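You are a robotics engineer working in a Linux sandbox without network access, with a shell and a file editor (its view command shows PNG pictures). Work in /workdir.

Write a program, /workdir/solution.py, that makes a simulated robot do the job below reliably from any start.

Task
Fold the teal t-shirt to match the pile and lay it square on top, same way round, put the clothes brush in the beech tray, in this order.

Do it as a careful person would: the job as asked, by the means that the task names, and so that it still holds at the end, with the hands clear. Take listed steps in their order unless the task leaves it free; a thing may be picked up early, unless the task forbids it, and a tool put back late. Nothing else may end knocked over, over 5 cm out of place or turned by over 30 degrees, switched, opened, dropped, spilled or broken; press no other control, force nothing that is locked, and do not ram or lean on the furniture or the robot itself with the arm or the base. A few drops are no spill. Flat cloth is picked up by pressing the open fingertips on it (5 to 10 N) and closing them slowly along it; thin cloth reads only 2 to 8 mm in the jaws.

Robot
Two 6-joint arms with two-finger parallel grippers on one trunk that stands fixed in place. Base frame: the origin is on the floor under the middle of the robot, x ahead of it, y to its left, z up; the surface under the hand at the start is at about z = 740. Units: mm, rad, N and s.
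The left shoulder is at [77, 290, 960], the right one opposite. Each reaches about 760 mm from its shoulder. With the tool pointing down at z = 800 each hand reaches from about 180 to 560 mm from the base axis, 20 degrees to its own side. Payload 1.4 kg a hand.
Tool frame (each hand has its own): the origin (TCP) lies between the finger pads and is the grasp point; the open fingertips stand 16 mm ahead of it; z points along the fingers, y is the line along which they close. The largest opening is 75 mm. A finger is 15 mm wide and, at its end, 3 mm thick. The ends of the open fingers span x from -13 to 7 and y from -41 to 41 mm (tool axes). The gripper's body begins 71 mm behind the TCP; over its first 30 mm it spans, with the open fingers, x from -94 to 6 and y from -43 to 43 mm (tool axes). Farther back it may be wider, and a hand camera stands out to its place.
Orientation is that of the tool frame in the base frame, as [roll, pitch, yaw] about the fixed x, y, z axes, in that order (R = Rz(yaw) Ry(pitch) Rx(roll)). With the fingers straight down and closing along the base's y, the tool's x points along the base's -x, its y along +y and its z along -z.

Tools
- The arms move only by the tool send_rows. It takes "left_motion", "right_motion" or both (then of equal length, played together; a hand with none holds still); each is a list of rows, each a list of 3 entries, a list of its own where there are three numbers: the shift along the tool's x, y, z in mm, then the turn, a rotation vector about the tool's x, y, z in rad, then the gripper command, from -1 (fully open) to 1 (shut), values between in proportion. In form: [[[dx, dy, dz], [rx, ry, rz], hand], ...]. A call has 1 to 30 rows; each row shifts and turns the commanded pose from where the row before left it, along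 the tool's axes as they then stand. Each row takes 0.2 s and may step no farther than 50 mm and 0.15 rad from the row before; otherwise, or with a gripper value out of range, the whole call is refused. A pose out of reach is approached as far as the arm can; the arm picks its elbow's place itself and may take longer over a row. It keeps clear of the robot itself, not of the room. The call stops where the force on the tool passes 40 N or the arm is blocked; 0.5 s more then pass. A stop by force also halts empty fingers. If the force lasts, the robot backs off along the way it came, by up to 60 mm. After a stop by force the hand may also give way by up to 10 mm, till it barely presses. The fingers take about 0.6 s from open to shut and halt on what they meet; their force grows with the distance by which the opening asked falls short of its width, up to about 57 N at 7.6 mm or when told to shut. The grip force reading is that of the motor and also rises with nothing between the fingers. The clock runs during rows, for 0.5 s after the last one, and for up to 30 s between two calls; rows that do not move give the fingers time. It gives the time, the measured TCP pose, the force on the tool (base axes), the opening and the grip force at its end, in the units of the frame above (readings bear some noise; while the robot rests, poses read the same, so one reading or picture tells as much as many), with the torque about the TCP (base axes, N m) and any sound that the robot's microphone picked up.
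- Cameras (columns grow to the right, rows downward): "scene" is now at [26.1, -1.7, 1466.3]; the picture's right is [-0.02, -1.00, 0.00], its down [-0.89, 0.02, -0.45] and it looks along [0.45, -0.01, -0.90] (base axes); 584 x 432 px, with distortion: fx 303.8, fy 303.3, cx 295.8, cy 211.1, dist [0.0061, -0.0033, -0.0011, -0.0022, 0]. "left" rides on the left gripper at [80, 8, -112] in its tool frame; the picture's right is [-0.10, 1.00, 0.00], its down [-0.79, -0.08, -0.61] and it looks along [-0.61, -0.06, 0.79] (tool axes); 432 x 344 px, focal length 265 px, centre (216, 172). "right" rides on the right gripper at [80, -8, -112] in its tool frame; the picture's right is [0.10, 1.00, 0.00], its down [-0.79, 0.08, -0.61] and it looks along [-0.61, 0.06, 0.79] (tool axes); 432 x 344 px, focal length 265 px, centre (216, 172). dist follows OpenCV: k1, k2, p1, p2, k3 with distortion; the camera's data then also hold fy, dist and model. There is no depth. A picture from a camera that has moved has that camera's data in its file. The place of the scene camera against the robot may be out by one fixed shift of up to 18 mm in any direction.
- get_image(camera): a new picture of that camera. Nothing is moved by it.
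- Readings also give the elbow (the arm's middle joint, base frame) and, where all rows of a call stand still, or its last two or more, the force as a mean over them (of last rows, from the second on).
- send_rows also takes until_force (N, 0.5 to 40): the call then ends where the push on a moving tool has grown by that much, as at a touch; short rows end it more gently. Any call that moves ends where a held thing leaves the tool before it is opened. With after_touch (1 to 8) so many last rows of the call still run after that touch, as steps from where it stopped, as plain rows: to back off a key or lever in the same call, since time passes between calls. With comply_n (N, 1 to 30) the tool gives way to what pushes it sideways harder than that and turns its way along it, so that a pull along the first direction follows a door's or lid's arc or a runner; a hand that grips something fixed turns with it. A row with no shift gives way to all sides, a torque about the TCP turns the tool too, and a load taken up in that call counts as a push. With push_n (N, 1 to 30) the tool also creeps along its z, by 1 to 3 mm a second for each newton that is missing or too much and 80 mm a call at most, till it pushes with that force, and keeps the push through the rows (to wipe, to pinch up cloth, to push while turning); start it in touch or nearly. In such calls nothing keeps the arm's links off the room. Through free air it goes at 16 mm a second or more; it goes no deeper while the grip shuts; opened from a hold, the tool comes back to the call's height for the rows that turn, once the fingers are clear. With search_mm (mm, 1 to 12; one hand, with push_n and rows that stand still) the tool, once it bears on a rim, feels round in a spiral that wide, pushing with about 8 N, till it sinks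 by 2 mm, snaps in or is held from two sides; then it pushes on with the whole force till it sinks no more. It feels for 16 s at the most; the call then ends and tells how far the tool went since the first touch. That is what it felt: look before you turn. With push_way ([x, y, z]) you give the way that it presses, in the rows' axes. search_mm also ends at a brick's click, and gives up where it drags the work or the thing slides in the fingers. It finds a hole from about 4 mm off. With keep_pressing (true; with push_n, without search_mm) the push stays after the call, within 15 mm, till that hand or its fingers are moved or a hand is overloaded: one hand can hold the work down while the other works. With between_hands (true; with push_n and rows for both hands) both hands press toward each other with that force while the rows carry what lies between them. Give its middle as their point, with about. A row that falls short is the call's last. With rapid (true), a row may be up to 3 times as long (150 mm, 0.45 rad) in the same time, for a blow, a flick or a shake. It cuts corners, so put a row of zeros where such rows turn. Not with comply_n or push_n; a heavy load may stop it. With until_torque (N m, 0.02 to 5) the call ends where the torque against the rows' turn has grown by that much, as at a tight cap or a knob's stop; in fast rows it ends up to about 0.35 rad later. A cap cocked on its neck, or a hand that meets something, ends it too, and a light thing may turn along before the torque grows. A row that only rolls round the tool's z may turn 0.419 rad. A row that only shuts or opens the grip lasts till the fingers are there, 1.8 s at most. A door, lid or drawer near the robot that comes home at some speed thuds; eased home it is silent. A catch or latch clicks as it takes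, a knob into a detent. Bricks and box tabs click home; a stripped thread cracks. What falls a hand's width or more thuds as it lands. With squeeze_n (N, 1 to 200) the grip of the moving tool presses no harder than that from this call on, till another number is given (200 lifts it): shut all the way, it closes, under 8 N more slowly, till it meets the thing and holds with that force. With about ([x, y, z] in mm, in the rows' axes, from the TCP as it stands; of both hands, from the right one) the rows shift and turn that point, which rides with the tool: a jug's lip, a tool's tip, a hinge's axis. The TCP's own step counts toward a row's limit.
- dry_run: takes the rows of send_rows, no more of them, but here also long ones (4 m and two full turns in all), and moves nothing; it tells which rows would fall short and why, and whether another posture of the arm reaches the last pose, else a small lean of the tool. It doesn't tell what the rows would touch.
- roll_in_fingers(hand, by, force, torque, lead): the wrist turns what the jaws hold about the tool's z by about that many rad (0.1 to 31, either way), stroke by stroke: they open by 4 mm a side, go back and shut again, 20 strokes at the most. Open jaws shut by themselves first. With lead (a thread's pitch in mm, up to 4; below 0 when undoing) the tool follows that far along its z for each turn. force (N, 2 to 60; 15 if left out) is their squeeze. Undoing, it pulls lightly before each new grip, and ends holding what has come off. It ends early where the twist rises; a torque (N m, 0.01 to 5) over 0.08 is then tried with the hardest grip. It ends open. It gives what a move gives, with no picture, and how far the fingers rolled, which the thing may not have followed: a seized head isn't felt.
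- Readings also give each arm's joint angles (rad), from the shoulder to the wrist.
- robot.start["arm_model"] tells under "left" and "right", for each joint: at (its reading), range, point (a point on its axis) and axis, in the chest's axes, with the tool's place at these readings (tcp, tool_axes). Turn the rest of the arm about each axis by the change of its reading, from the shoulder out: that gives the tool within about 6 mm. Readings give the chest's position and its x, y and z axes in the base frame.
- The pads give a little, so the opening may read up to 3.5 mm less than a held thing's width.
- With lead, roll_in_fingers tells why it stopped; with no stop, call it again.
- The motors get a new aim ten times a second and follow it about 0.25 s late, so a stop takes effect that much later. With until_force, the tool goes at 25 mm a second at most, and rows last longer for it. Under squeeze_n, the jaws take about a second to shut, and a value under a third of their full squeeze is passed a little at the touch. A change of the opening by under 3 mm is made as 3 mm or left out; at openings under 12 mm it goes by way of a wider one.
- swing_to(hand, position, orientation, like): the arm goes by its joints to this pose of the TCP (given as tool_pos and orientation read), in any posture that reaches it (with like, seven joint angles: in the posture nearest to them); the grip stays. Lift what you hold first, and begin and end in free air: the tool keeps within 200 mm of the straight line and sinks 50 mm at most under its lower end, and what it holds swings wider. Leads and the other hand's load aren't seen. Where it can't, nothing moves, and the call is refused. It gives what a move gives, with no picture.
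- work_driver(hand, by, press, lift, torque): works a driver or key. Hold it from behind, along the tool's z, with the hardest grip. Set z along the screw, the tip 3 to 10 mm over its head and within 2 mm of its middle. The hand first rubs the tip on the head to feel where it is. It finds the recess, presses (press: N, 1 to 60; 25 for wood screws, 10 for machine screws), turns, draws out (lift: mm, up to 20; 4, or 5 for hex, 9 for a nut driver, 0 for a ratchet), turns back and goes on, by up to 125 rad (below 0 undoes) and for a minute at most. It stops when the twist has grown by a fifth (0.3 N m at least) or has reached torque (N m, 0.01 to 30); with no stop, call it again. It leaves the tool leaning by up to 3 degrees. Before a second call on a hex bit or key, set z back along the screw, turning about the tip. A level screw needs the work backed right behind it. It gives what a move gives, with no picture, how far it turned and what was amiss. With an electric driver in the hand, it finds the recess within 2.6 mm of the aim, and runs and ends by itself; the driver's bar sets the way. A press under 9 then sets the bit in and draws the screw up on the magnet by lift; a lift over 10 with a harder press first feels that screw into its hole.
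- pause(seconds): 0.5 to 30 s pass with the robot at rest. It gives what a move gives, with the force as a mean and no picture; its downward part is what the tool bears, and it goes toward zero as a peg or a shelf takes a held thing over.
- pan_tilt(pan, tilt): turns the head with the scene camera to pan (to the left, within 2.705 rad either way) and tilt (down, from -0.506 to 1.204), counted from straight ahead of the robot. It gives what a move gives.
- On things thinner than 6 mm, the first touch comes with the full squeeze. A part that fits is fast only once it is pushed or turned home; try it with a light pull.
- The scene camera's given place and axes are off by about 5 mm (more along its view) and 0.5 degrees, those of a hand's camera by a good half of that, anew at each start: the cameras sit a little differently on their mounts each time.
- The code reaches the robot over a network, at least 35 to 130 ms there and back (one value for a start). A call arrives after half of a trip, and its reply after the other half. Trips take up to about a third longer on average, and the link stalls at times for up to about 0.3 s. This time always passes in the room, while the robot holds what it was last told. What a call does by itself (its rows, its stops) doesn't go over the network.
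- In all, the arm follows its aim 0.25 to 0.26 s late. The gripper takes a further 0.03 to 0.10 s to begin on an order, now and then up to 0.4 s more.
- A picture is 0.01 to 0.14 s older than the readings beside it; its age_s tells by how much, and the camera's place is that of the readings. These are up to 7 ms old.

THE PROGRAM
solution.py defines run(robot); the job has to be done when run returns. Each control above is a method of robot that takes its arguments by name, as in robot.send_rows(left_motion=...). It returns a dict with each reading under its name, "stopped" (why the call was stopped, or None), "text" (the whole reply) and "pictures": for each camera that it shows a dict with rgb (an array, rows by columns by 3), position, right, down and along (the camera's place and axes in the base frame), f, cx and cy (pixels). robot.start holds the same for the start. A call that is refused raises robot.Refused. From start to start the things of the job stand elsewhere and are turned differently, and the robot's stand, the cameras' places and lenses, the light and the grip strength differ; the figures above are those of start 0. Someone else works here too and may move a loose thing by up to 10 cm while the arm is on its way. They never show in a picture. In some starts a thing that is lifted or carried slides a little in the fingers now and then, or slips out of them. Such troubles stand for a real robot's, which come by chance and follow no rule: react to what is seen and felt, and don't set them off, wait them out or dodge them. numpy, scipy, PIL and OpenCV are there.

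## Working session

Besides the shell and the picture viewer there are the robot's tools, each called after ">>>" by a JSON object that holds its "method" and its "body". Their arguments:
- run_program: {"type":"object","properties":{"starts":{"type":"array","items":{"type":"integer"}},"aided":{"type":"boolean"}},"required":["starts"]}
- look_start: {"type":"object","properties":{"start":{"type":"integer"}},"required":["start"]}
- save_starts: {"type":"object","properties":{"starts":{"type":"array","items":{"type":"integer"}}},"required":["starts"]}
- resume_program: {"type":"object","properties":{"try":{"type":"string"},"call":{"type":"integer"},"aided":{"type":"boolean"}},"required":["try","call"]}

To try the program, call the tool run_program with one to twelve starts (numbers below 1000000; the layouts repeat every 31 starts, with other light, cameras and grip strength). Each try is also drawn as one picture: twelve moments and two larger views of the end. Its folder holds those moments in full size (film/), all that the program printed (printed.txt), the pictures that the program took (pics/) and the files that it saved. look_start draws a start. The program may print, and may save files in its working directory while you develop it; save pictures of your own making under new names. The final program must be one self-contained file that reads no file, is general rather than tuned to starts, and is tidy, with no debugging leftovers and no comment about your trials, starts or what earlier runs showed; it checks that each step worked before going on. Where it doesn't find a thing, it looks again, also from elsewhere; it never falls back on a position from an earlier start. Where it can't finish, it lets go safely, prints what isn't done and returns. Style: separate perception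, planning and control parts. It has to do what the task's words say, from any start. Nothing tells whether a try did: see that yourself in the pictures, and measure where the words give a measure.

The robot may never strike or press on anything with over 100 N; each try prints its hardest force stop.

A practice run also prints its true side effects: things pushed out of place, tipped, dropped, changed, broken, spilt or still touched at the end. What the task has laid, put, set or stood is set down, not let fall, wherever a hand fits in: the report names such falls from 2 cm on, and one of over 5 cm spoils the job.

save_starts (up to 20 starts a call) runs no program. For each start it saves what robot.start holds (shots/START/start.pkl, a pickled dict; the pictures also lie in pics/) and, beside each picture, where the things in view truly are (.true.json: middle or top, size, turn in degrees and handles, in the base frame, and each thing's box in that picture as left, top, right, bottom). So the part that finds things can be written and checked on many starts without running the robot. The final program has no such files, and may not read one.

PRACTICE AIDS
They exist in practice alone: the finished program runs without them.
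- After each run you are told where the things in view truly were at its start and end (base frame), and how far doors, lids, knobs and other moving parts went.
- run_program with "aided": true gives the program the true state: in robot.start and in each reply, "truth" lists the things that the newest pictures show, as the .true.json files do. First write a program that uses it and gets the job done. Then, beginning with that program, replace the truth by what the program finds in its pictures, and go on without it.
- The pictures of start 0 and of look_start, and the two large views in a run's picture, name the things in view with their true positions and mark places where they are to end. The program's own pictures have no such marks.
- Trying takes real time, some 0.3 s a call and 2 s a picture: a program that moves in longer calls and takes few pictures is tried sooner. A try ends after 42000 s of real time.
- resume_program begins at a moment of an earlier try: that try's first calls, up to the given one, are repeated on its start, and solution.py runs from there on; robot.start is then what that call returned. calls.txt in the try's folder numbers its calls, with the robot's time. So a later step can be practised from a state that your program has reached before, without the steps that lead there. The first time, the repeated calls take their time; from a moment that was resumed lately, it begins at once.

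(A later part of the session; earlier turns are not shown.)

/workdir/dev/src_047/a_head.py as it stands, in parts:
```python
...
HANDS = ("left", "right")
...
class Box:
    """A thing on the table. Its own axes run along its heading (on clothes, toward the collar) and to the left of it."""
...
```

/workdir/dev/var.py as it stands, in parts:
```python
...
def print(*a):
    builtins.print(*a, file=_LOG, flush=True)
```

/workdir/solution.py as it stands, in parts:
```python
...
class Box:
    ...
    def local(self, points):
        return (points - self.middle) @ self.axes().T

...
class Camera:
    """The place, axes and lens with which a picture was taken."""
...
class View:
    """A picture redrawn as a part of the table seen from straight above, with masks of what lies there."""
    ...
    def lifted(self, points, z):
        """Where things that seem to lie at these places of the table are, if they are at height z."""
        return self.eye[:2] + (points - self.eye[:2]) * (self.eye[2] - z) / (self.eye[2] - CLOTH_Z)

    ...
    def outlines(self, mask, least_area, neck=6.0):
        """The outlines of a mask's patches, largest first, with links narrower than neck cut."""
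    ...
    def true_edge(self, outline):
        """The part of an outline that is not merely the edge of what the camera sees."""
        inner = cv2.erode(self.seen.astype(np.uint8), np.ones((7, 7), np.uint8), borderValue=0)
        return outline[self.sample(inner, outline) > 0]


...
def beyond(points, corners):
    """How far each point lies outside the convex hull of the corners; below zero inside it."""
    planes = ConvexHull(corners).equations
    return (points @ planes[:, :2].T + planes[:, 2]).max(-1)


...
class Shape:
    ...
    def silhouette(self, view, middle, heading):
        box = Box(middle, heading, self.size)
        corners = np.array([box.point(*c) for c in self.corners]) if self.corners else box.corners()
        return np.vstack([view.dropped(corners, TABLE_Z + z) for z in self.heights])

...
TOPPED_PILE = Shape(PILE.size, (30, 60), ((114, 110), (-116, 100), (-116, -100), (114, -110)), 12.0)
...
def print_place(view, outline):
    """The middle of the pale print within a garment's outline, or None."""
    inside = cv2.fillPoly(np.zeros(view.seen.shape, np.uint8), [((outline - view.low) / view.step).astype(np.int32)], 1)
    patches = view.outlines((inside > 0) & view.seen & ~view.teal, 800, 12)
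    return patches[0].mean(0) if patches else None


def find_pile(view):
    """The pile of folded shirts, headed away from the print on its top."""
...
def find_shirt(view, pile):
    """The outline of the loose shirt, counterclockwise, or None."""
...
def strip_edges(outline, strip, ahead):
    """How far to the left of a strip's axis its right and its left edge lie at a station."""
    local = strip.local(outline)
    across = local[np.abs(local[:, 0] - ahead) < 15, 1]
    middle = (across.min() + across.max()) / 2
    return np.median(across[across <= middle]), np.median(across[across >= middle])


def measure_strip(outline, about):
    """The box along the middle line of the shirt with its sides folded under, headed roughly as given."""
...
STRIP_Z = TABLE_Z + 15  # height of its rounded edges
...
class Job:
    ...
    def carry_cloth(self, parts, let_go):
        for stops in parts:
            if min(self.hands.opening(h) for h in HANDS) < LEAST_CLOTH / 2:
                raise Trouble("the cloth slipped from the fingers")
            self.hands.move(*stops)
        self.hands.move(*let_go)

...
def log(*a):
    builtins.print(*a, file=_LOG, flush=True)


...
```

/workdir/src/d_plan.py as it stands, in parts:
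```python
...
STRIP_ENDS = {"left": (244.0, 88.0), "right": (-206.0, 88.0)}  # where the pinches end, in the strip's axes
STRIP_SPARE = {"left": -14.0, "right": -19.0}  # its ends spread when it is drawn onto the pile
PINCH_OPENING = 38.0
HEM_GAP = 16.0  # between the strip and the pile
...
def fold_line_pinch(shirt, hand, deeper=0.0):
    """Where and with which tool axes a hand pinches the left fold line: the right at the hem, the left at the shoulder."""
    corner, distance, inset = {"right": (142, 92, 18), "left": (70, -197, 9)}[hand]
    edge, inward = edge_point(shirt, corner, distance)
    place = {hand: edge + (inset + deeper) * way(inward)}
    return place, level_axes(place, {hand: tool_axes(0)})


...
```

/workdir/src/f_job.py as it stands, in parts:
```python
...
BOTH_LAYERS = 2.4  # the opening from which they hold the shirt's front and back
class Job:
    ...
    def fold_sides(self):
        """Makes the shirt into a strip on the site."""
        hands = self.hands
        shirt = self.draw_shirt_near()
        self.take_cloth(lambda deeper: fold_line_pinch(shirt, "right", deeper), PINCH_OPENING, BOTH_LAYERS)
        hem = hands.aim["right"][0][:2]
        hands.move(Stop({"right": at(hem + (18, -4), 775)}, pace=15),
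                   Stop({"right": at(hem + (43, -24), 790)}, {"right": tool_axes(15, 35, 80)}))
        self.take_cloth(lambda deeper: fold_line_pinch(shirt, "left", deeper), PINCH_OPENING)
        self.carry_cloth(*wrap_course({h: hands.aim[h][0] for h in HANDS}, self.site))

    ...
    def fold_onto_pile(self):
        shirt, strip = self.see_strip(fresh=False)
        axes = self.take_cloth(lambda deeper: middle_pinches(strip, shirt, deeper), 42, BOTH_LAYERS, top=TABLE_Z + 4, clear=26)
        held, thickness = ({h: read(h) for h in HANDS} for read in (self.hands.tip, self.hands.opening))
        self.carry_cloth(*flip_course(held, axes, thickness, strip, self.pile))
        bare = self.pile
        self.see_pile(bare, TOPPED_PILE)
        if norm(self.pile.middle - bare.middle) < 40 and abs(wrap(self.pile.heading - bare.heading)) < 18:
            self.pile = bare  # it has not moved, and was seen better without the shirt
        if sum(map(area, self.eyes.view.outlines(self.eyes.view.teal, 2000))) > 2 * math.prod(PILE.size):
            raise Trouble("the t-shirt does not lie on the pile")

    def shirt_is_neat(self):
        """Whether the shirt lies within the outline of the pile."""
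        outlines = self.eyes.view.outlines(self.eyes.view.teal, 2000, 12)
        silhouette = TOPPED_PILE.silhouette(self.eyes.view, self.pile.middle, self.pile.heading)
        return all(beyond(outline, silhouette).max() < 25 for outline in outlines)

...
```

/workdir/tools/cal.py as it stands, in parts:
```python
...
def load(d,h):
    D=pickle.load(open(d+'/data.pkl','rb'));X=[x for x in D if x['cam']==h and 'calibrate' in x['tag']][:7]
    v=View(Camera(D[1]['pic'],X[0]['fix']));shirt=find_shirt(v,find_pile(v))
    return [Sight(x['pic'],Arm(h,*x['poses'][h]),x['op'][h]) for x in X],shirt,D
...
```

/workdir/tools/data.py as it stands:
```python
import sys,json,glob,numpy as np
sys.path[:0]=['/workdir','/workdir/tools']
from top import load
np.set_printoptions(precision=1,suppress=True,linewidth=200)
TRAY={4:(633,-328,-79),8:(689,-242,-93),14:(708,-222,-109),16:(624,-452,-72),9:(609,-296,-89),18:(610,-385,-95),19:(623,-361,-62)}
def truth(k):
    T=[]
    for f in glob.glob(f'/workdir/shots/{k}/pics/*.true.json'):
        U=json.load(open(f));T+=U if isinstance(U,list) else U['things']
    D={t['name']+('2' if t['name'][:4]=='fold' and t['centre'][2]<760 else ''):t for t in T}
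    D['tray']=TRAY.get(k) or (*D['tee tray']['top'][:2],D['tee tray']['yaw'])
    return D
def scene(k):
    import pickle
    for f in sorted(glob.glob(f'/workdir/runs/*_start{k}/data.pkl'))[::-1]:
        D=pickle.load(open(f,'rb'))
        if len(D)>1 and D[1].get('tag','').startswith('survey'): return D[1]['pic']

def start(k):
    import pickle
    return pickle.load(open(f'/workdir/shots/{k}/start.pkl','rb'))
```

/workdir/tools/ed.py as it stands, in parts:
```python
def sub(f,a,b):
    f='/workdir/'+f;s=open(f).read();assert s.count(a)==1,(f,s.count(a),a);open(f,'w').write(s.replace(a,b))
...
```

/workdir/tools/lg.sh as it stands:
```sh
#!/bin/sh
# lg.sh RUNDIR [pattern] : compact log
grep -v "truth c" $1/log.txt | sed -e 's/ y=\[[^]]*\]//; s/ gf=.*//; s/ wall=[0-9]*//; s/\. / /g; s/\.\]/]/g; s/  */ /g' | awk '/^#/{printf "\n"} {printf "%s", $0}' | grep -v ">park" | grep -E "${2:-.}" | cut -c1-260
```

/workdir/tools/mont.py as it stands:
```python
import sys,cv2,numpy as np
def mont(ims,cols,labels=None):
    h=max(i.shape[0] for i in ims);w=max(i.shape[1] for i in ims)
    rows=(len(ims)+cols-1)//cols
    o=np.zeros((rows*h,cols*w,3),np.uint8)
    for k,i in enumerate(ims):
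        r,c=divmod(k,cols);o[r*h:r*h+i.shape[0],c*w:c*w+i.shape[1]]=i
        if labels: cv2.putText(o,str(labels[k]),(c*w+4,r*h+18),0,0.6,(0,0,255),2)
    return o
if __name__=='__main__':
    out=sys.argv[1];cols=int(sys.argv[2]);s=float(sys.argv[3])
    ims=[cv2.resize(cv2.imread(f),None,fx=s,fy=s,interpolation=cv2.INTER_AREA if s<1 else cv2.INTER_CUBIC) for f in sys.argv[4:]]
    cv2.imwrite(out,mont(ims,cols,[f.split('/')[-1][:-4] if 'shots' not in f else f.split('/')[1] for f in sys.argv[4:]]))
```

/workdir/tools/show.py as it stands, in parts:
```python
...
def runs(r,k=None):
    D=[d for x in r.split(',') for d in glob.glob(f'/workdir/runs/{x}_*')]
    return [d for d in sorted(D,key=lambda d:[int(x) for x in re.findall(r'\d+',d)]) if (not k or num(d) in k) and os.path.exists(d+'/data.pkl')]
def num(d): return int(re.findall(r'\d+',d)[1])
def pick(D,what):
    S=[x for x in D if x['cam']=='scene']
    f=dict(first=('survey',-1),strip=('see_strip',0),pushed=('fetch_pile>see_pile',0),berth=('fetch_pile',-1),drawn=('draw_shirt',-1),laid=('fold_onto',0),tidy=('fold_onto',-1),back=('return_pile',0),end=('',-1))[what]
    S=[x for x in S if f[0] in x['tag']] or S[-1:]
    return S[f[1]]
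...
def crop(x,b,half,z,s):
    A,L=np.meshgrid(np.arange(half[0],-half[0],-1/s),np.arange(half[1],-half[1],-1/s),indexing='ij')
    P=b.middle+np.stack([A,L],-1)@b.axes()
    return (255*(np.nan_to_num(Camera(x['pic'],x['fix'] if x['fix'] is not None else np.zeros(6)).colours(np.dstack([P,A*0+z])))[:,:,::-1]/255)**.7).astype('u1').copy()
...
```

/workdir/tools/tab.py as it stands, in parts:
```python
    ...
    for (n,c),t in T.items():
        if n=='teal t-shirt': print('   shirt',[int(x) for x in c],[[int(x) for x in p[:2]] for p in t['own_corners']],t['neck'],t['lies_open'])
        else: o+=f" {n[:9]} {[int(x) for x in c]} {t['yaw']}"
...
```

View /workdir/v/a.png

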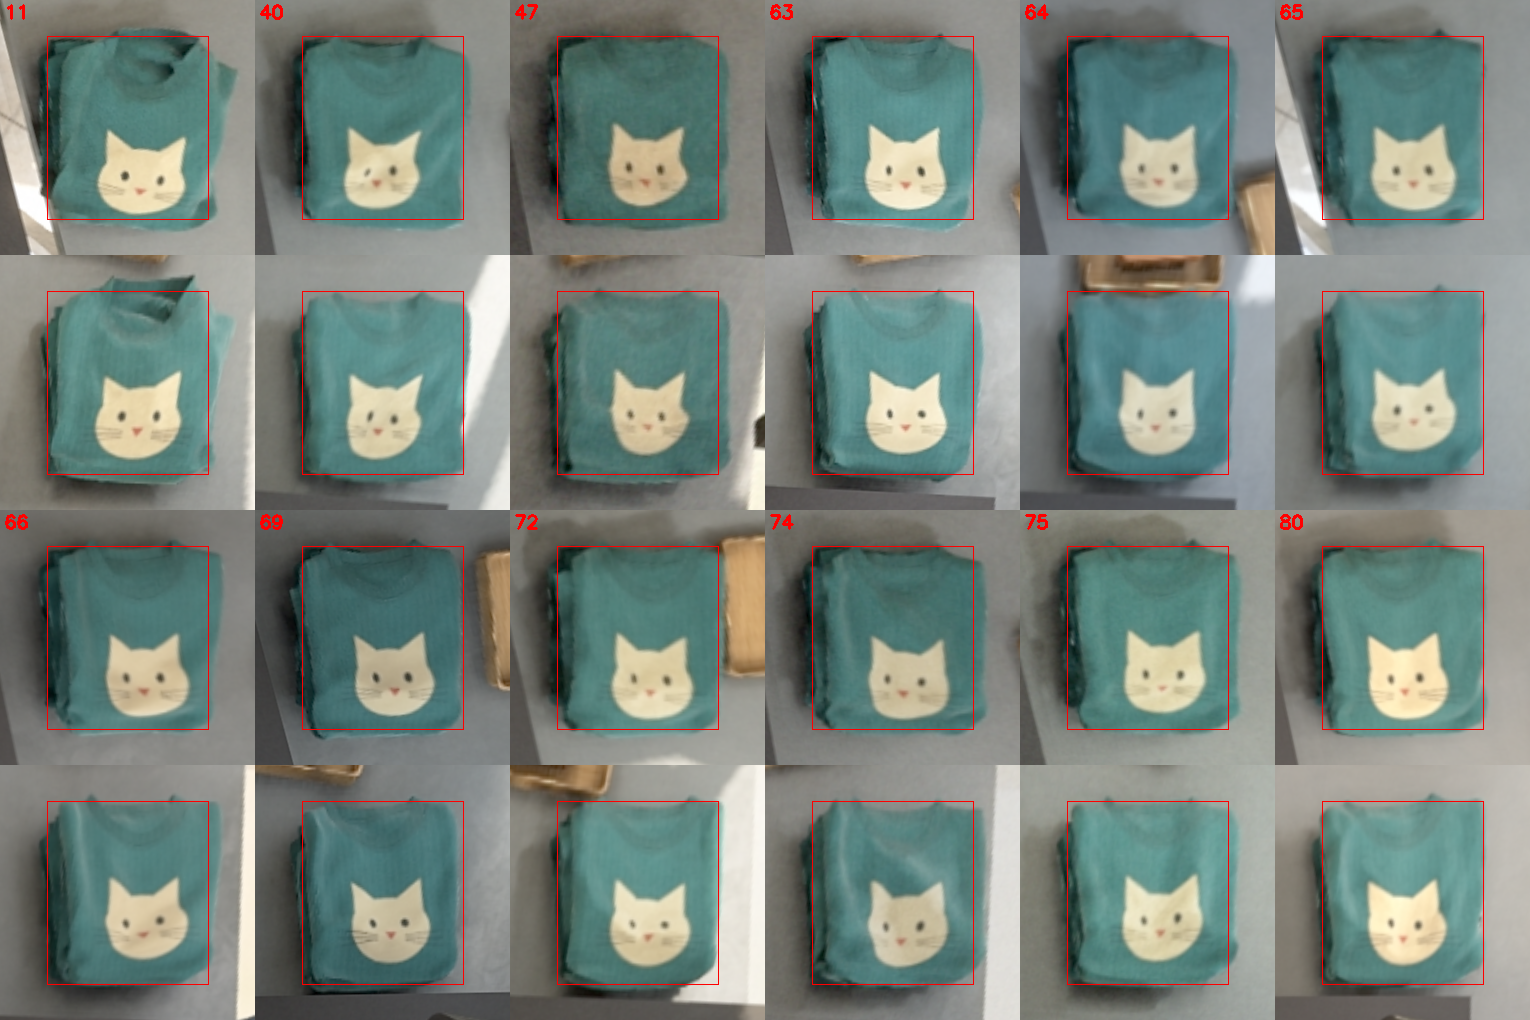

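```bash
cd /workdir; python3 tools/show.py 048 first,strip -k 11 65 69 63 -s 0.6 -c 4 2>/dev/null || python3 tools/show.py 048 strip -k 11 65 69 63 -s 1.1 -c 4; sh tools/lg.sh runs/048_start11 | grep -E "fold_sides|fold_onto|cal " | cut -c1-330
```

```text
#17 pic right survey>calibrate_hands>calibrate NOTE cal right [ 7 7 -1] [ 0 -2 -1] [-3 -0 1] True
#32 pic left survey>calibrate_hands>calibrate NOTE cal left [ 1 4 -3] [-1 2 2] [-2 2 -0] True
#44 fold_sides>draw_shirt_near>slide t=73.6  l tip=[612 274 756] err=[ 23 -33 -54] rot=2 z=[ 0.29 -0.09 -0.95] F=[-5 -0 0] op=39.6 r tip=[390 208 757] err=[ 21 -32 -53] rot=5 z=[ 0.31 0.33 -0.89] F=[ 1 2 -0] op=38.1
#45 fold_sides>draw_shirt_near>slide t=78.5  l tip=[589 307 810] err=[-0 -1 -0] rot=0 z=[ 0.32 -0.09 -0.94] F=[ 1 -0 -1] op=38.4 r tip=[369 240 808] err=[ 0 -0 -2] rot=0 z=[ 0.34 0.4 -0.85] F=[-0 -0 -1] op=38.1
#47 pic scene fold_sides>draw_shirt_near>see_shirt truth folded [411.0, -302.0, 771.0] -1.0 truth folded [408.0, -300.0, 750.0] -3.0 SEEN t-shirt ndarray
#48 fold_sides>take_cloth>pinch t=87.3  r tip=[349 190 761] err=[-1 0 3] rot=0 z=[ 0.44 0.04 -0.9 ] F=[-0 -1 0] op=38.1
#49 fold_sides>take_cloth>pinch t=90.9  r tip=[352 192 747] err=[1 3 4] rot=1 z=[ 0.44 0.03 -0.9 ] F=[-1 -3 4] op=4.8 PINCH right [343 190] 4.8
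#50 pic right fold_sides>take_cloth
#51 fold_sides t=93.8  r tip=[394 163 787] err=[ 0 -3 -3] rot=1 z=[ 0.1 0.56 -0.82] F=[ 0 0 -1] op=2.7
#52 fold_sides>take_cloth>pinch t=97.7  l tip=[701 177 763] err=[ 2 -2 5] rot=1 z=[ 0.61 -0.02 -0.79] F=[ 5 0 -1] op=38.4
#53 fold_sides>take_cloth>pinch t=101.9  l tip=[707 175 749] err=[10 -5 7] rot=2 z=[ 0.63 -0.02 -0.78] F=[ 7 -2 4] op=2.1 PINCH left [693 179] 2.1
#54 pic left fold_sides>take_cloth
#55 fold_sides>carry_cloth t=105.8  l tip=[612 278 959] err=[ 205 -156 -184] rot=35 z=[ 0.47 -0 -0.88] F=[ 7 -1 2] op=2.1 r tip=[329 -13 959] err=[ 25 -9 -181] rot=54 z=[ 0.32 0.14 -0.94] F=[ 2 1 -1] op=2.4
#56 fold_sides>carry_cloth t=109.5  l tip=[ 407 431 1140] err=[-1 -2 -3] rot=0 z=[ 0.68 -0.18 -0.71] F=[1 0 0] op=2.1 r tip=[ 3.020e+02 -1.000e+00 1.135e+03] err=[-2 3 -5] rot=2 z=[ 0.81 -0.04 -0.58] F=[ 1 -2 -3] op=2.1
#57 fold_sides>carry_cloth t=114.2  l tip=[654 372 910] err=[-1 -4 -1] rot=1 z=[ 0.55 -0.16 -0.82] F=[-8 -2 -1] op=2.1 r tip=[549 -61 907] err=[0 0 1] rot=1 z=[ 0.56 -0.15 -0.82] F=[-4 -1 0] op=1.8
#58 fold_sides>carry_cloth t=118.6  l tip=[404 434 755] err=[ 1 -1 3] rot=1 z=[ 0.34 -0.09 -0.94] F=[ 1 -0 1] op=2.1 r tip=[304 -2 753] err=[3 2 1] rot=1 z=[ 0.34 -0.07 -0.94] F=[2 1 1] op=1.8
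#59 fold_sides>carry_cloth t=120.8  l tip=[399 436 835] err=[1 0 5] rot=1 z=[ 0.02 0.01 -1 ] F=[-2 -2 -0] op=29.7 r tip=[296 -5 829] err=[-1 -2 -1] rot=0 z=[ 0 -0.01 -1 ] F=[-0 -1 -2] op=29.7
#80 fold_onto_pile>take_cloth>pinch t=165.9  l tip=[363 212 767] err=[-2 1 -3] rot=0 z=[ 0.62 -0.19 -0.76] F=[0 0 1] op=41.7 r tip=[528 170 770] err=[-2 -0 -0] rot=1 z=[ 0.7 0.17 -0.69] F=[-4 -4 1] op=43.2
#81 fold_onto_pile>take_cloth>pinch t=170.3  l tip=[367 209 746] err=[ 1 -1 -1] rot=0 z=[ 0.63 -0.19 -0.76] F=[1 0 1] op=4.5 r tip=[533 175 749] err=[3 5 2] rot=1 z=[ 0.72 0.17 -0.67] F=[ 0 -2 5] op=2.1 PINCH left [360 213] 4.5
#82 pic left fold_onto_pile>take_cloth PINCH right [525 170] 2.1
#83 pic right fold_onto_pile>take_cloth
#84 fold_onto_pile>take_cloth>let_go t=172.1  r tip=[521 170 773] err=[ 2 2 -1] rot=0 z=[ 0.72 0.17 -0.68] F=[ 1 0 -0] op=42.3
#85 fold_onto_pile>take_cloth>pinch t=173.7  r tip=[525 174 772] err=[-2 3 2] rot=0 z=[ 0.71 0.17 -0.69] F=[-5 -6 0] op=46.5
#86 fold_onto_pile>take_cloth>pinch t=178.8  r tip=[532 176 749] err=[4 6 2] rot=2 z=[ 0.72 0.18 -0.67] F=[-1 -1 6] op=2.7 PINCH right [522 170] 2.7
#87 pic right fold_onto_pile>take_cloth
#88 fold_onto_pile>carry_cloth t=180.9  l tip=[364 209 764] err=[-1 -0 -1] rot=0 z=[ 0.63 -0.2 -0.75] F=[ 2 -1 -1] op=4.5 r tip=[529 168 759] err=[-3 2 -6] rot=0 z=[ 0.7 0.17 -0.69] F=[-4 -3 -1] op=2.7
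#89 fold_onto_pile>carry_cloth t=188.0  l tip=[289 -97 908] err=[ 40 152 108] rot=49 z=[ 0.59 -0.26 -0.76] F=[ 1 4 -0] op=4.5 r tip=[ 449 -139 906] err=[ 34 157 106] rot=2 z=[ 0.68 0.19 -0.7 ] F=[-0 1 -1] op=2.7
#90 fold_onto_pile>carry_cloth t=193.6  l tip=[ 267 -197 885] err=[18 51 85] rot=52 z=[ 0.53 -0.08 -0.84] F=[-1 8 -1] op=4.5 r tip=[ 420 -242 877] err=[ 5 55 77] rot=16 z=[ 0.47 0.15 -0.87] F=[-4 1 0] op=2.7
#91 fold_onto_pile>carry_cloth t=199.2  l tip=[ 255 -249 799] err=[ 6 -1 -1] rot=1 z=[-0.18 -0.59 -0.78] F=[-2 4 0] op=2.7 r tip=[ 410 -292 798] err=[-5 5 -2] rot=2 z=[ 0.65 0.25 -0.72] F=[-3 2 1] op=2.7 !! strain fold_onto_pile>carry_cloth 0.06 {} {'left': [2
#92 fold_onto_pile>carry_cloth t=205.5  l tip=[ 234 -226 879] err=[-1 -2 6] rot=3 z=[ 0.4 -0.19 -0.9 ] F=[ 1 -4 0] op=32.1 r tip=[ 438 -283 876] err=[-0 0 3] rot=3 z=[ 0.57 0.08 -0.82] F=[-2 -0 1] op=32.1
#94 pic scene fold_onto_pile>see_pile truth folded [350.0, -168.0, 771.0] 76.0 truth folded [348.0, -164.0, 750.0] 72.0 SEEN pile Box(np.array([354., -174]), 73.4, (234, 204))
```

View /workdir/v/a.png

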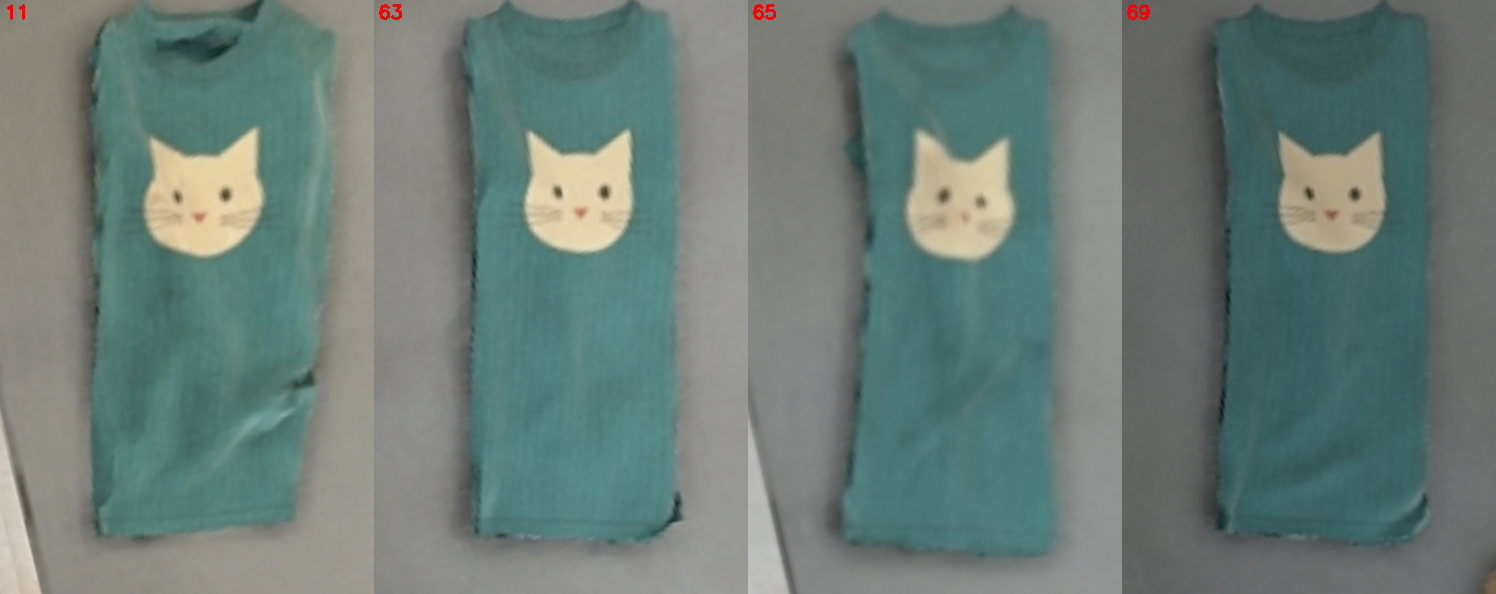

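```bash
cd /workdir && cat > tools/hold.py <<'E'
"""hold.py RUNS : openings through the wrap, grip force, strip edges seen"""
import sys;sys.path.insert(0,'/workdir/tools')
from show import *
import solution
solution.log=lambda *a:None
for d in runs(sys.argv[1]):
    B=open(d+'/log.txt').read().split('\n#');O={'l':[],'r':[]};G={};T={'l':[],'r':[]}
    for blk in B:
        head=blk.split('\n')[0]
        if 'fold_sides' not in head: continue
        for h,p,o,g in re.findall(r'    (\w) tip=\[(.*?)\].* op=(\S+) gf=(\d+)',blk):
            if float(o)<12: O[h].append(o);G[h]=g;T[h].append(np.array(p.split(),float))
    D=pickle.load(open(d+'/data.pkl','rb'));x=pick(D,'strip');v=View(Camera(x['pic'],x['fix']));o=v.lifted(find_shirt(v,find_pile(View(Camera(D[1]['pic'],x['fix'])))),STRIP_Z);s=measure_strip(o,77)
    E=np.array([strip_edges(o,s,a) for a in (190,100,-10,-110,-200)])
    m=print_place(v,find_shirt(v,find_pile(View(Camera(D[1]['pic'],x['fix'])))))
    print(d[14:17],num(d),'slid' if any('slide' in b[:60] for b in B) else '','r',' '.join(O['r']),'l',O['l'][0],O['l'][-1],'gf',G['l'],G['r'],'| w',' '.join('%.0f'%w for w in E[:,1]-E[:,0]),'cat %.0f'%s.local(v.lifted(m,752))[1],'len %.0f'%s.size[0])
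E
python3 tools/hold.py 044,047,048
```

```text
044 2  r 2.9 2.9 2.9 2.9 2.7 l 2.9 2.7 gf 58 58 | w 188 181 184 188 187 cat -8 len 474
044 3  r 5.0 4.8 4.8 4.5 4.5 3.1 l 2.2 2.2 gf 52 52 | w 195 186 186 184 186 cat -4 len 476
044 5  r 4.7 4.7 4.3 4.3 4.3 l 2.7 2.7 gf 53 8 | w 196 190 188 183 187 cat 1 len 472
044 7  r 5.0 4.6 4.2 4.2 4.2 l 2.5 2.5 gf 51 7 | w 186 177 177 180 179 cat -6 len 475
044 11 slid r 1.8 3.0 3.0 2.7 2.7 2.7 2.7 l 2.7 2.7 gf 50 50 | w 196 195 202 204 202 cat 4 len 475
044 13  r 2.9 2.9 2.7 2.7 2.5 2.5 l 2.9 2.9 gf 52 50 | w 185 179 181 187 187 cat -7 len 476
044 14  r 3.4 3.4 3.5 3.4 3.4 l 2.2 2.2 gf 58 48 | w 185 181 182 185 188 cat -6 len 478
044 42 slid r 4.8 2.7 2.5 2.5 2.5 2.5 l 1.9 1.8 gf 50 50 | w 179 176 182 189 189 cat -7 len 478
044 45  r 3.3 3.1 3.1 3.0 3.0 l 2.5 2.2 gf 57 51 | w 189 181 184 186 196 cat -6 len 479
044 93  r 3.2 3.1 3.1 3.1 2.9 2.9 l 2.7 2.7 gf 56 56 | w 180 175 179 184 194 cat -6 len 470
044 124  r 3.1 3.1 2.8 3.1 3.1 3.1 l 2.8 2.8 gf 48 57 | w 188 180 180 179 181 cat -4 len 478
044 155  r 3.0 2.7 2.7 2.7 2.7 2.7 l 2.7 2.7 gf 57 57 | w 185 175 179 181 181 cat -8 len 474
047 5  r 2.7 2.7 2.7 2.7 2.7 l 3.9 2.3 gf 53 53 | w 199 192 191 193 199 cat 4 len 468
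047 11 slid r 2.1 2.7 2.7 2.7 2.7 2.7 2.4 l 2.7 2.7 gf 50 50 | w 189 188 194 194 196 cat -1 len 476
047 14  r 3.2 3.1 3.0 3.0 2.9 l 2.2 2.2 gf 56 58 | w 194 190 194 195 193 cat 4 len 477
047 37  r 5.5 3.2 3.2 3.2 3.0 3.0 l 3.5 3.2 gf 12 50 | w 185 180 184 184 190 cat -4 len 478
047 39  r 2.8 2.8 2.8 2.5 2.5 l 1.9 1.9 gf 46 57 | w 186 176 183 189 197 cat -9 len 478
047 40  r 5.4 3.1 3.0 2.9 2.9 2.8 l 2.8 2.8 gf 51 51 | w 200 192 193 201 201 cat 7 len 474
047 41  r 4.2 4.2 3.8 3.8 3.8 2.7 l 3.8 3.8 gf 6 54 | w 192 185 185 189 192 cat -5 len 475
047 46  r 6.2 2.9 2.8 2.8 2.8 2.7 l 1.7 1.7 gf 52 52 | w 189 181 182 180 179 cat -9 len 476
047 47 slid r 3.0 2.9 2.7 2.6 2.5 l 4.2 2.6 gf 55 55 | w 193 194 205 207 211 cat 0 len 470
047 48  r 4.9 4.8 4.3 2.7 2.7 l 3.9 2.5 gf 55 55 | w 200 191 194 194 198 cat 3 len 476
047 50 slid r 4.8 3.2 3.0 2.8 2.8 2.8 l 1.8 1.6 gf 51 51 | w 194 189 192 186 189 cat -5 len 473
047 124  r 2.8 2.5 2.5 2.5 2.5 2.5 l 2.8 2.8 gf 46 57 | w 185 181 178 182 185 cat -4 len 471
048 11 slid r 4.8 2.7 2.4 2.1 1.8 1.8 l 2.1 2.1 gf 50 49 | w 203 195 199 194 177 cat 1 len 472
048 40  r 4.8 4.6 4.4 4.2 4.2 2.8 l 2.8 2.8 gf 51 52 | w 197 192 193 192 190 cat 4 len 477
048 47 slid r 3.2 3.2 3.1 3.1 3.1 3.1 l 2.7 2.6 gf 55 55 | w 199 194 200 196 203 cat -0 len 472
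048 63  r 3.4 3.1 3.1 3.1 3.1 l 2.9 2.6 gf 51 51 | w 182 175 177 180 180 cat -6 len 474
048 64  r 3.3 3.1 2.9 2.9 2.9 l 2.4 2.4 gf 58 48 | w 192 184 185 185 191 cat -4 len 472
048 65  r 4.7 4.5 4.3 4.2 4.2 4.2 l 2.0 1.8 gf 7 7 | w 169 168 165 170 185 cat -4 len 479
048 66  r 4.9 4.7 4.1 4.1 4.1 l 4.0 2.3 gf 53 8 | w 191 183 180 182 186 cat -6 len 475
048 69  r 4.2 4.2 3.8 3.8 3.8 l 3.8 3.8 gf 8 6 | w 184 177 176 181 182 cat -6 len 473
048 72  r 3.0 3.0 3.0 3.0 3.0 3.0 l 4.0 2.6 gf 54 54 | w 183 179 181 188 193 cat -7 len 474
048 74  r 2.8 3.1 2.8 2.8 2.8 l 2.4 2.4 gf 53 53 | w 197 190 190 198 200 cat -5 len 475
048 75  r 2.7 2.7 2.7 2.7 2.7 2.7 l 2.7 2.7 gf 51 51 | w 199 191 191 197 201 cat -3 len 474
048 80  r 3.2 3.0 3.0 3.0 3.0 3.0 l 2.8 2.8 gf 52 52 | w 200 190 190 192 195 cat 0 len 475
```

```bash
cd /workdir && cat > tools/hem.py <<'E'
"""hem.py RUN:start ... : scene crop round the hem pinch before it, and the hand pictures after both pinches"""
import sys;sys.path.insert(0,'/workdir/tools')
from show import *
ims=[]
for a in sys.argv[1:]:
    r,k=a.split(':');d=f'/workdir/runs/{r}_start{k}';D=pickle.load(open(d+'/data.pkl','rb'));L=open(d+'/log.txt').read()
    P=[x for x in D if 'fold_sides>take' in x['tag']];x=[y for y in D if y['cam']=='scene' and y['n']<P[0]['n']][-1]
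    pp={h:np.array(re.findall(r'PINCH %s \[(.*?)\]'%h,L)[0].split(),float) for h in HANDS}
    b=Box((pp['left']+pp['right'])/2,0,0);im=crop(x,b,(230,190),744,1.0)
    for h in HANDS: cv2.circle(im,tuple(int(v) for v in (np.array([230,190])-b.local(pp[h]))[::-1]),3,(0,0,255))
    col=[im]
    for h in ('right','left'):
        p=[y for y in P if y['cam']==h][-1];q=(255*(np.array(p['pic']['rgb'])[110:270,90:343,::-1]/255)**.6).astype('u1');col.append(cv2.resize(q,(380,240)))
    ims.append(np.vstack(col))
cv2.imwrite('/workdir/v/a.png',mont(ims,len(ims),sys.argv[1:]))
E
python3 tools/hem.py 048:11 044:42 048:65 048:75
```

```text
(no output)
```

View /workdir/v/a.png

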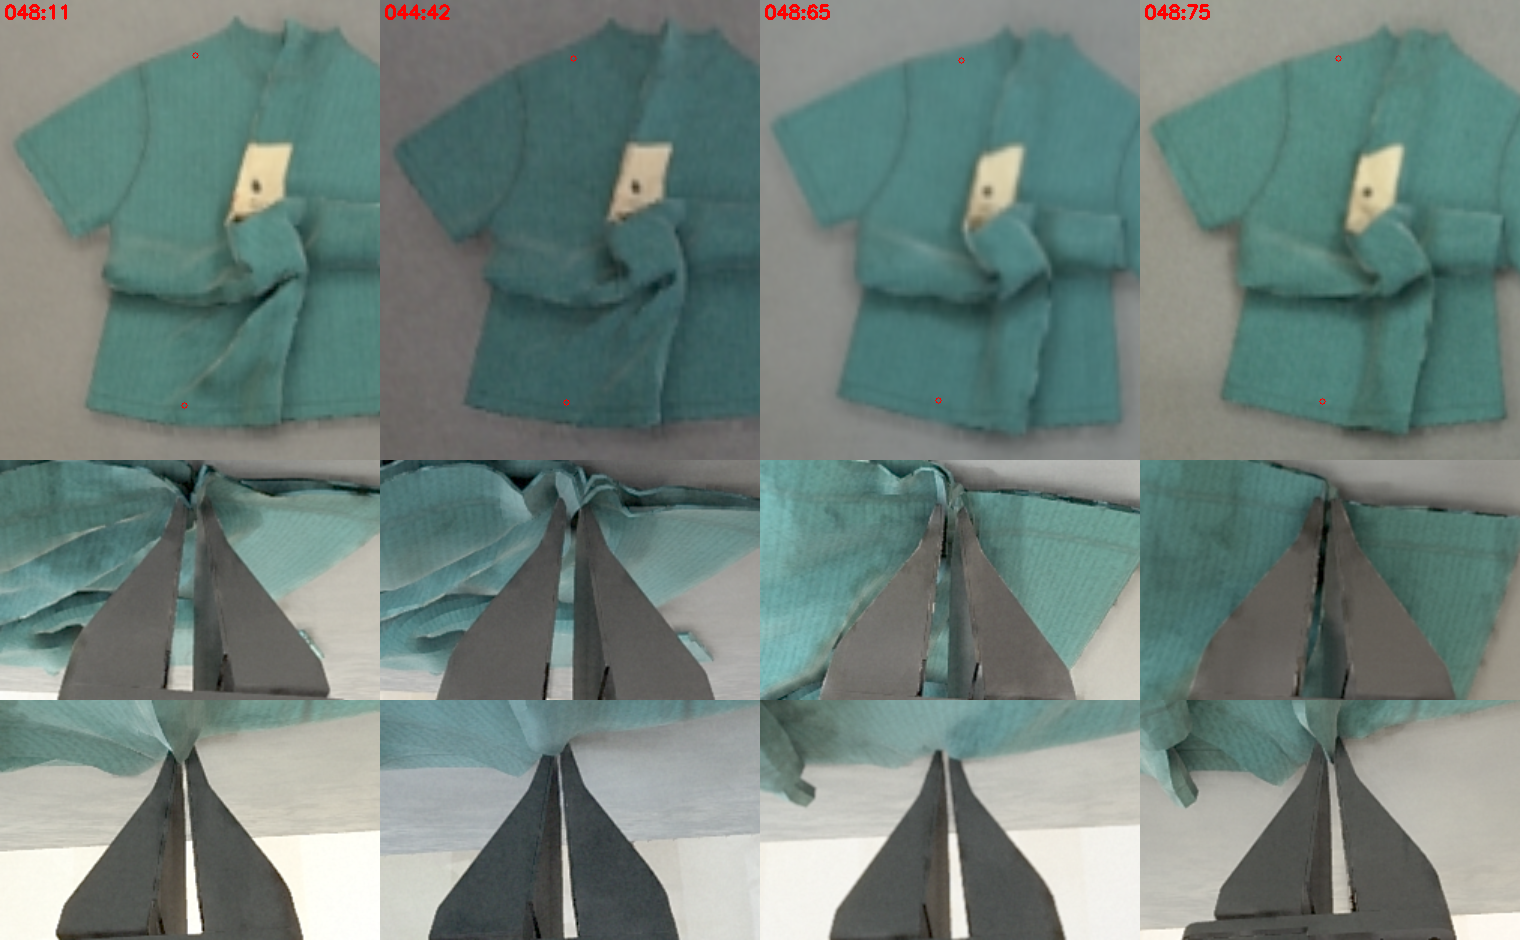

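```bash
cd /workdir && cat > tools/wid.py <<'E'
"""wid.py RUNS : in the site's axes, distance out from the hands' end line: left edge, right edge (collar, middle, hem), hem corners, sleeve tips"""
import sys;sys.path.insert(0,'/workdir/tools')
from show import *
import solution
solution.log=lambda *a:None
I=lambda v:' '.join(f'{x:4.0f}' for x in np.ravel(v))
for r in sys.argv[1].split(','):
  A=[]
  for d in runs(r):
    L=open(d+'/log.txt').read();site=eval(re.search(r'plan_strip (Box.*)',L).group(1))
    D=pickle.load(open(d+'/data.pkl','rb'));x=pick(D,'strip');v=View(Camera(x['pic'],x['fix']));o0=find_shirt(v,find_pile(View(Camera(D[1]['pic'],x['fix']))));o=v.lifted(o0,STRIP_Z)
    E=88-np.array([strip_edges(o,site,a) for a in (190,10,-180)])
    sh=lambda x:next(t for t in x['truth'] if t['name'].startswith('teal'))
    t=sh(x);c=site.local(np.array(t['own_corners'])[:,:2])
    mid=[88-site.local(np.array(sh(y)['own_corners'])[[1,2],:2])[:,1] for y in D if y['cam']=='scene' and 'carry_cloth' in y['tag'] and 'fold_sides' in y['tag'] and any(t['name'].startswith('teal') for t in y['truth'])]
    op=re.findall(r'fold_sides>carry_cloth.*\n.* op=(\S+).*\n.* op=(\S+)',L)[-2];p=re.findall(r'PINCH (\w).* ([\d.]+)\n',L[:L.index('carry_cloth')])
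    row=[*E[:,1],*E[:,0],*(E[:,0]-E[:,1]),*(88-c[:,1]),*c[2:,0],88-site.local(np.array(t['neck'][:2]))[1]];A.append(row)
    if len(sys.argv)<3: print('%4d'%num(d),'L',I(row[:3]),'R',I(row[3:6]),'W',I(row[6:9]),'hem',I(row[9:11]),'slv',I(row[11:15]),'neck',I(row[15]),'z',t['top_z']-740,''.join(a+b for a,b in p),'>',op[1],op[0],'mid',I(mid))
  A=np.array(A);print(r,'mean',I(A.mean(0)));print(r,'sd  ',I(A.std(0)))
E
python3 tools/wid.py 047,048; python3 tools/wid.py 044 q
```

```text
   5 L  -10   -6   -9 R  189  186  191 W  199  192  199 hem   65  146 slv   41  158  154  168 neck   87 z 21.0 r2.7l3.9 > 2.7 2.3 mid 
  11 L  -13   -9   -7 R  176  184  189 W  190  193  196 hem   18  142 slv   16  148  128  164 neck   80 z 22.0 r2.1r2.7l2.7 > 2.4 2.7 mid 
  14 L   -8   -6   -6 R  186  189  186 W  194  195  192 hem   71  155 slv   29  154  142  171 neck   87 z 23.0 r3.2l2.2 > 2.9 2.2 mid 
  37 L   -4   -3   -8 R  179  181  182 W  183  185  190 hem   65  125 slv   12  155  144  167 neck   84 z 25.0 r5.5l3.5 > 3.0 3.2 mid 
  39 L   -6   -2   -9 R  177  182  189 W  183  184  198 hem   59  145 slv    1  148  132  168 neck   86 z 27.0 r2.8l1.9 > 2.5 1.9 mid 
  40 L   -8   -6   -8 R  190  187  193 W  198  194  201 hem   75  158 slv   38  153  155  180 neck   86 z 22.0 r5.4l2.8 > 2.8 2.8 mid 
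  41 L   -7   -0   -7 R  183  185  185 W  190  185  192 hem   67  144 slv   19  156  149  171 neck   80 z 25.0 r4.2l3.8 > 2.7 3.8 mid 
  46 L   -5   -5  -11 R  182  178  168 W  186  183  179 hem   25  143 slv    8  155  147  153 neck   88 z 25.0 r6.2l1.7 > 2.7 1.7 mid 
  47 L  -18  -16  -14 R  176  188  198 W  194  205  212 hem   64  168 slv   25  136  135  176 neck   85 z 22.0 r3.0l4.2 > 2.5 2.6 mid 
  48 L  -10   -4   -6 R  190  190  192 W  200  194  197 hem   80  143 slv   34  146  149  182 neck   85 z 24.0 r4.9l3.9 > 2.7 2.5 mid 
  50 L   -9   -8   -9 R  184  184  178 W  193  192  187 hem   65  151 slv   23  148  140  167 neck   87 z 23.0 r4.8l1.8 > 2.8 1.6 mid 
 124 L  -11   -7  -12 R  173  171  173 W  184  178  185 hem   57  132 slv    9  153  157  173 neck   79 z 26.0 r2.8l2.8 > 2.5 2.8 mid 
047 mean   -9   -6   -9  182  184  185  191  190  194   59  146   21  151  144  170   84
047 sd      4    4    2    6    5    8    6    7    8   18   11   12    6    9    7    3
  11 L   -7   -7   -9 R  187  193  168 W  194  200  177 hem   79   98 slv   68  136  150  167 neck   88 z 38.0 r4.8l2.1 > 1.8 2.1 mid 
  40 L   -7   -3   -5 R  189  190  184 W  196  193  189 hem   80  152 slv   32  153  152  178 neck   86 z 23.0 r4.8l2.8 > 2.8 2.8 mid 
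  47 L  -17  -14  -12 R  184  187  191 W  201  201  203 hem   65  158 slv   28  138  142  174 neck   84 z 24.0 r3.2l2.7 > 3.1 2.6 mid 
  63 L   -9   -4   -4 R  173  173  174 W  181  177  179 hem   78  141 slv   -1  149  144  177 neck   82 z 34.0 r3.4l2.9 > 3.1 2.6 mid 
  64 L   -7   -1   -6 R  184  184  185 W  191  185  191 hem   65  129 slv   20  156  160  173 neck   88 z 22.0 r3.3l2.4 > 2.9 2.4 mid 
  65 L    6   13   -5 R  173  177  179 W  167  164  184 hem   71  121 slv   -3  169  140  162 neck   86 z 27.0 r4.7l2.0 > 4.2 1.8 mid 
  66 L   -4    3    1 R  187  183  187 W  191  180  186 hem   74  114 slv   18  156  160  171 neck   88 z 24.0 r4.9l4.0 > 4.1 2.3 mid 
  69 L   -4    1   -7 R  178  177  175 W  182  176  182 hem   64  132 slv    7  156  148  172 neck   87 z 27.0 r4.2l3.8 > 3.8 3.8 mid 
  72 L   -8   -4   -5 R  174  177  187 W  182  181  193 hem   68  151 slv    4  152  149  176 neck   82 z 26.0 r3.0l4.0 > 3.0 2.6 mid 
  74 L  -12   -5   -6 R  185  186  195 W  197  191  201 hem   65  156 slv   22  148  149  172 neck   84 z 24.0 r2.8l2.4 > 2.8 2.4 mid 
  75 L  -13   -9  -15 R  185  182  186 W  198  191  200 hem   60  142 slv   22  145  147  176 neck   84 z 25.0 r2.7l2.7 > 2.7 2.7 mid 
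  80 L  -14   -5   -6 R  185  185  190 W  198  190  196 hem   71  140 slv   25  146  151  180 neck   82 z 24.0 r3.2l2.8 > 3.0 2.8 mid 
048 mean   -8   -3   -7  182  183  183  190  186  190   70  136   20  150  149  173   85
048 sd      6    6    4    6    6    8   10   10    8    6   18   18    8    6    5    2
044 mean  -10   -6   -9  177  178  178  187  184  187   66  133   10  150  145  172   85
044 sd      4    3    3    5    5    6    6    6    6    6   12   12    4    9    5    4
```

```bash
cd /workdir && cat > tools/neat.py <<'E'
"""neat.py RUNS: the program's own measures of the packet in its last picture"""
import sys;sys.path.insert(0,'/workdir/tools')
from show import *
import solution
solution.log=lambda *a:None
for r in sys.argv[1].split(','):
  out=[]
  for d in runs(r):
    L=open(d+'/log.txt').read();p=eval(re.findall(r'SEEN pile (Box.*)',L)[-1])
    D=pickle.load(open(d+'/data.pkl','rb'));x=[y for y in D if y['cam']=='scene' and 'return_pile' in y['tag']][-1];v=View(Camera(x['pic'],x['fix']))
    O=v.outlines(v.teal,2000,12);s=TOPPED_PILE.silhouette(v,p.middle,p.heading)
    o=v.outlines(v.teal,2000,4)[0];e=v.true_edge(o)
    out.append('%d:%.0f/%.0f'%(num(d),max(beyond(o,s).max() for o in O),-beyond(e,o).min()))
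  print(r,' '.join(out))
E
python3 tools/neat.py 042,044,047,048
```

```text
042 0:2/12 1:6/17 2:10/25 3:9/17 4:1/13 11:12/36 12:7/15 13:13/15 14:27/28 16:7/22 18:6/27 19:10/31
044 2:7/15 3:6/23 5:4/11 7:4/10 11:11/23 13:4/15 14:4/22 42:3/16 45:7/13 93:7/15 124:12/22 155:5/7
047 5:4/15 11:11/17 14:7/18 37:5/16 39:5/14 40:15/11 41:6/13 46:7/17 47:14/13 48:6/15 50:4/18 124:7/15
048 11:17/24 40:7/21 47:7/18 63:5/14 64:2/14 65:3/17 66:4/21 69:6/24 72:7/11 74:6/18 75:5/10 80:8/17
```

```bash
cd /workdir && cp -r src dev/src_048 && grep -n "PINCH_OPENING" src/*.py | cut -c1-170 && python3 - <<'E'
import sys;sys.path.insert(0,'tools')
from ed import *
f='src/d_plan.py'
sub(f,'''{"left": -14.0, "right": -19.0}''','''{"left": -12.0, "right": -17.0}''')
sub(f,'''"right": (142, 92, 18)''','''"right": (142, 91, 22)''')
f='src/f_job.py'
sub(f,'''"right", deeper), PINCH_OPENING, BOTH_LAYERS)''','''"right", deeper), WIDE_PINCH, BOTH_LAYERS)''')
sub(f,'''deeper), 42, BOTH_LAYERS''','''deeper), WIDE_PINCH, BOTH_LAYERS''')
sub(f,'''silhouette).max() < 25''','''silhouette).max() < 15''')
sub('src/d_plan.py','''PINCH_OPENING = 38.0''','''PINCH_OPENING, WIDE_PINCH = 38.0, 42.0  # the wider one is for loose layers''')
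E
sh mk.sh; (OMP_NUM_THREADS=1 timeout 550 python3 tools/fake.py 0 2>&1 | grep -E "Error|File|Stopped|== end" | cut -c1-200 | head -20)
```

```text
src/d_plan.py:17:PINCH_OPENING = 38.0
src/d_plan.py:101:        return Stop({hand: tip}, {hand: axes}, PINCH_OPENING, pace=45)
src/e_ctl.py:145:        self.move(Stop(over(65), axes, PINCH_OPENING, pace=48), Stop(over(18), axes, pace=18), Stop(over(4), axes, pace=6), Stop(over(2), axes, loads=loa
src/f_job.py:148:        self.take_cloth(lambda deeper: fold_line_pinch(shirt, "right", deeper), PINCH_OPENING, BOTH_LAYERS)
src/f_job.py:152:        self.take_cloth(lambda deeper: fold_line_pinch(shirt, "left", deeper), PINCH_OPENING)
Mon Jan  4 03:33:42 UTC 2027
== end 0 248.8 cpu 6
```

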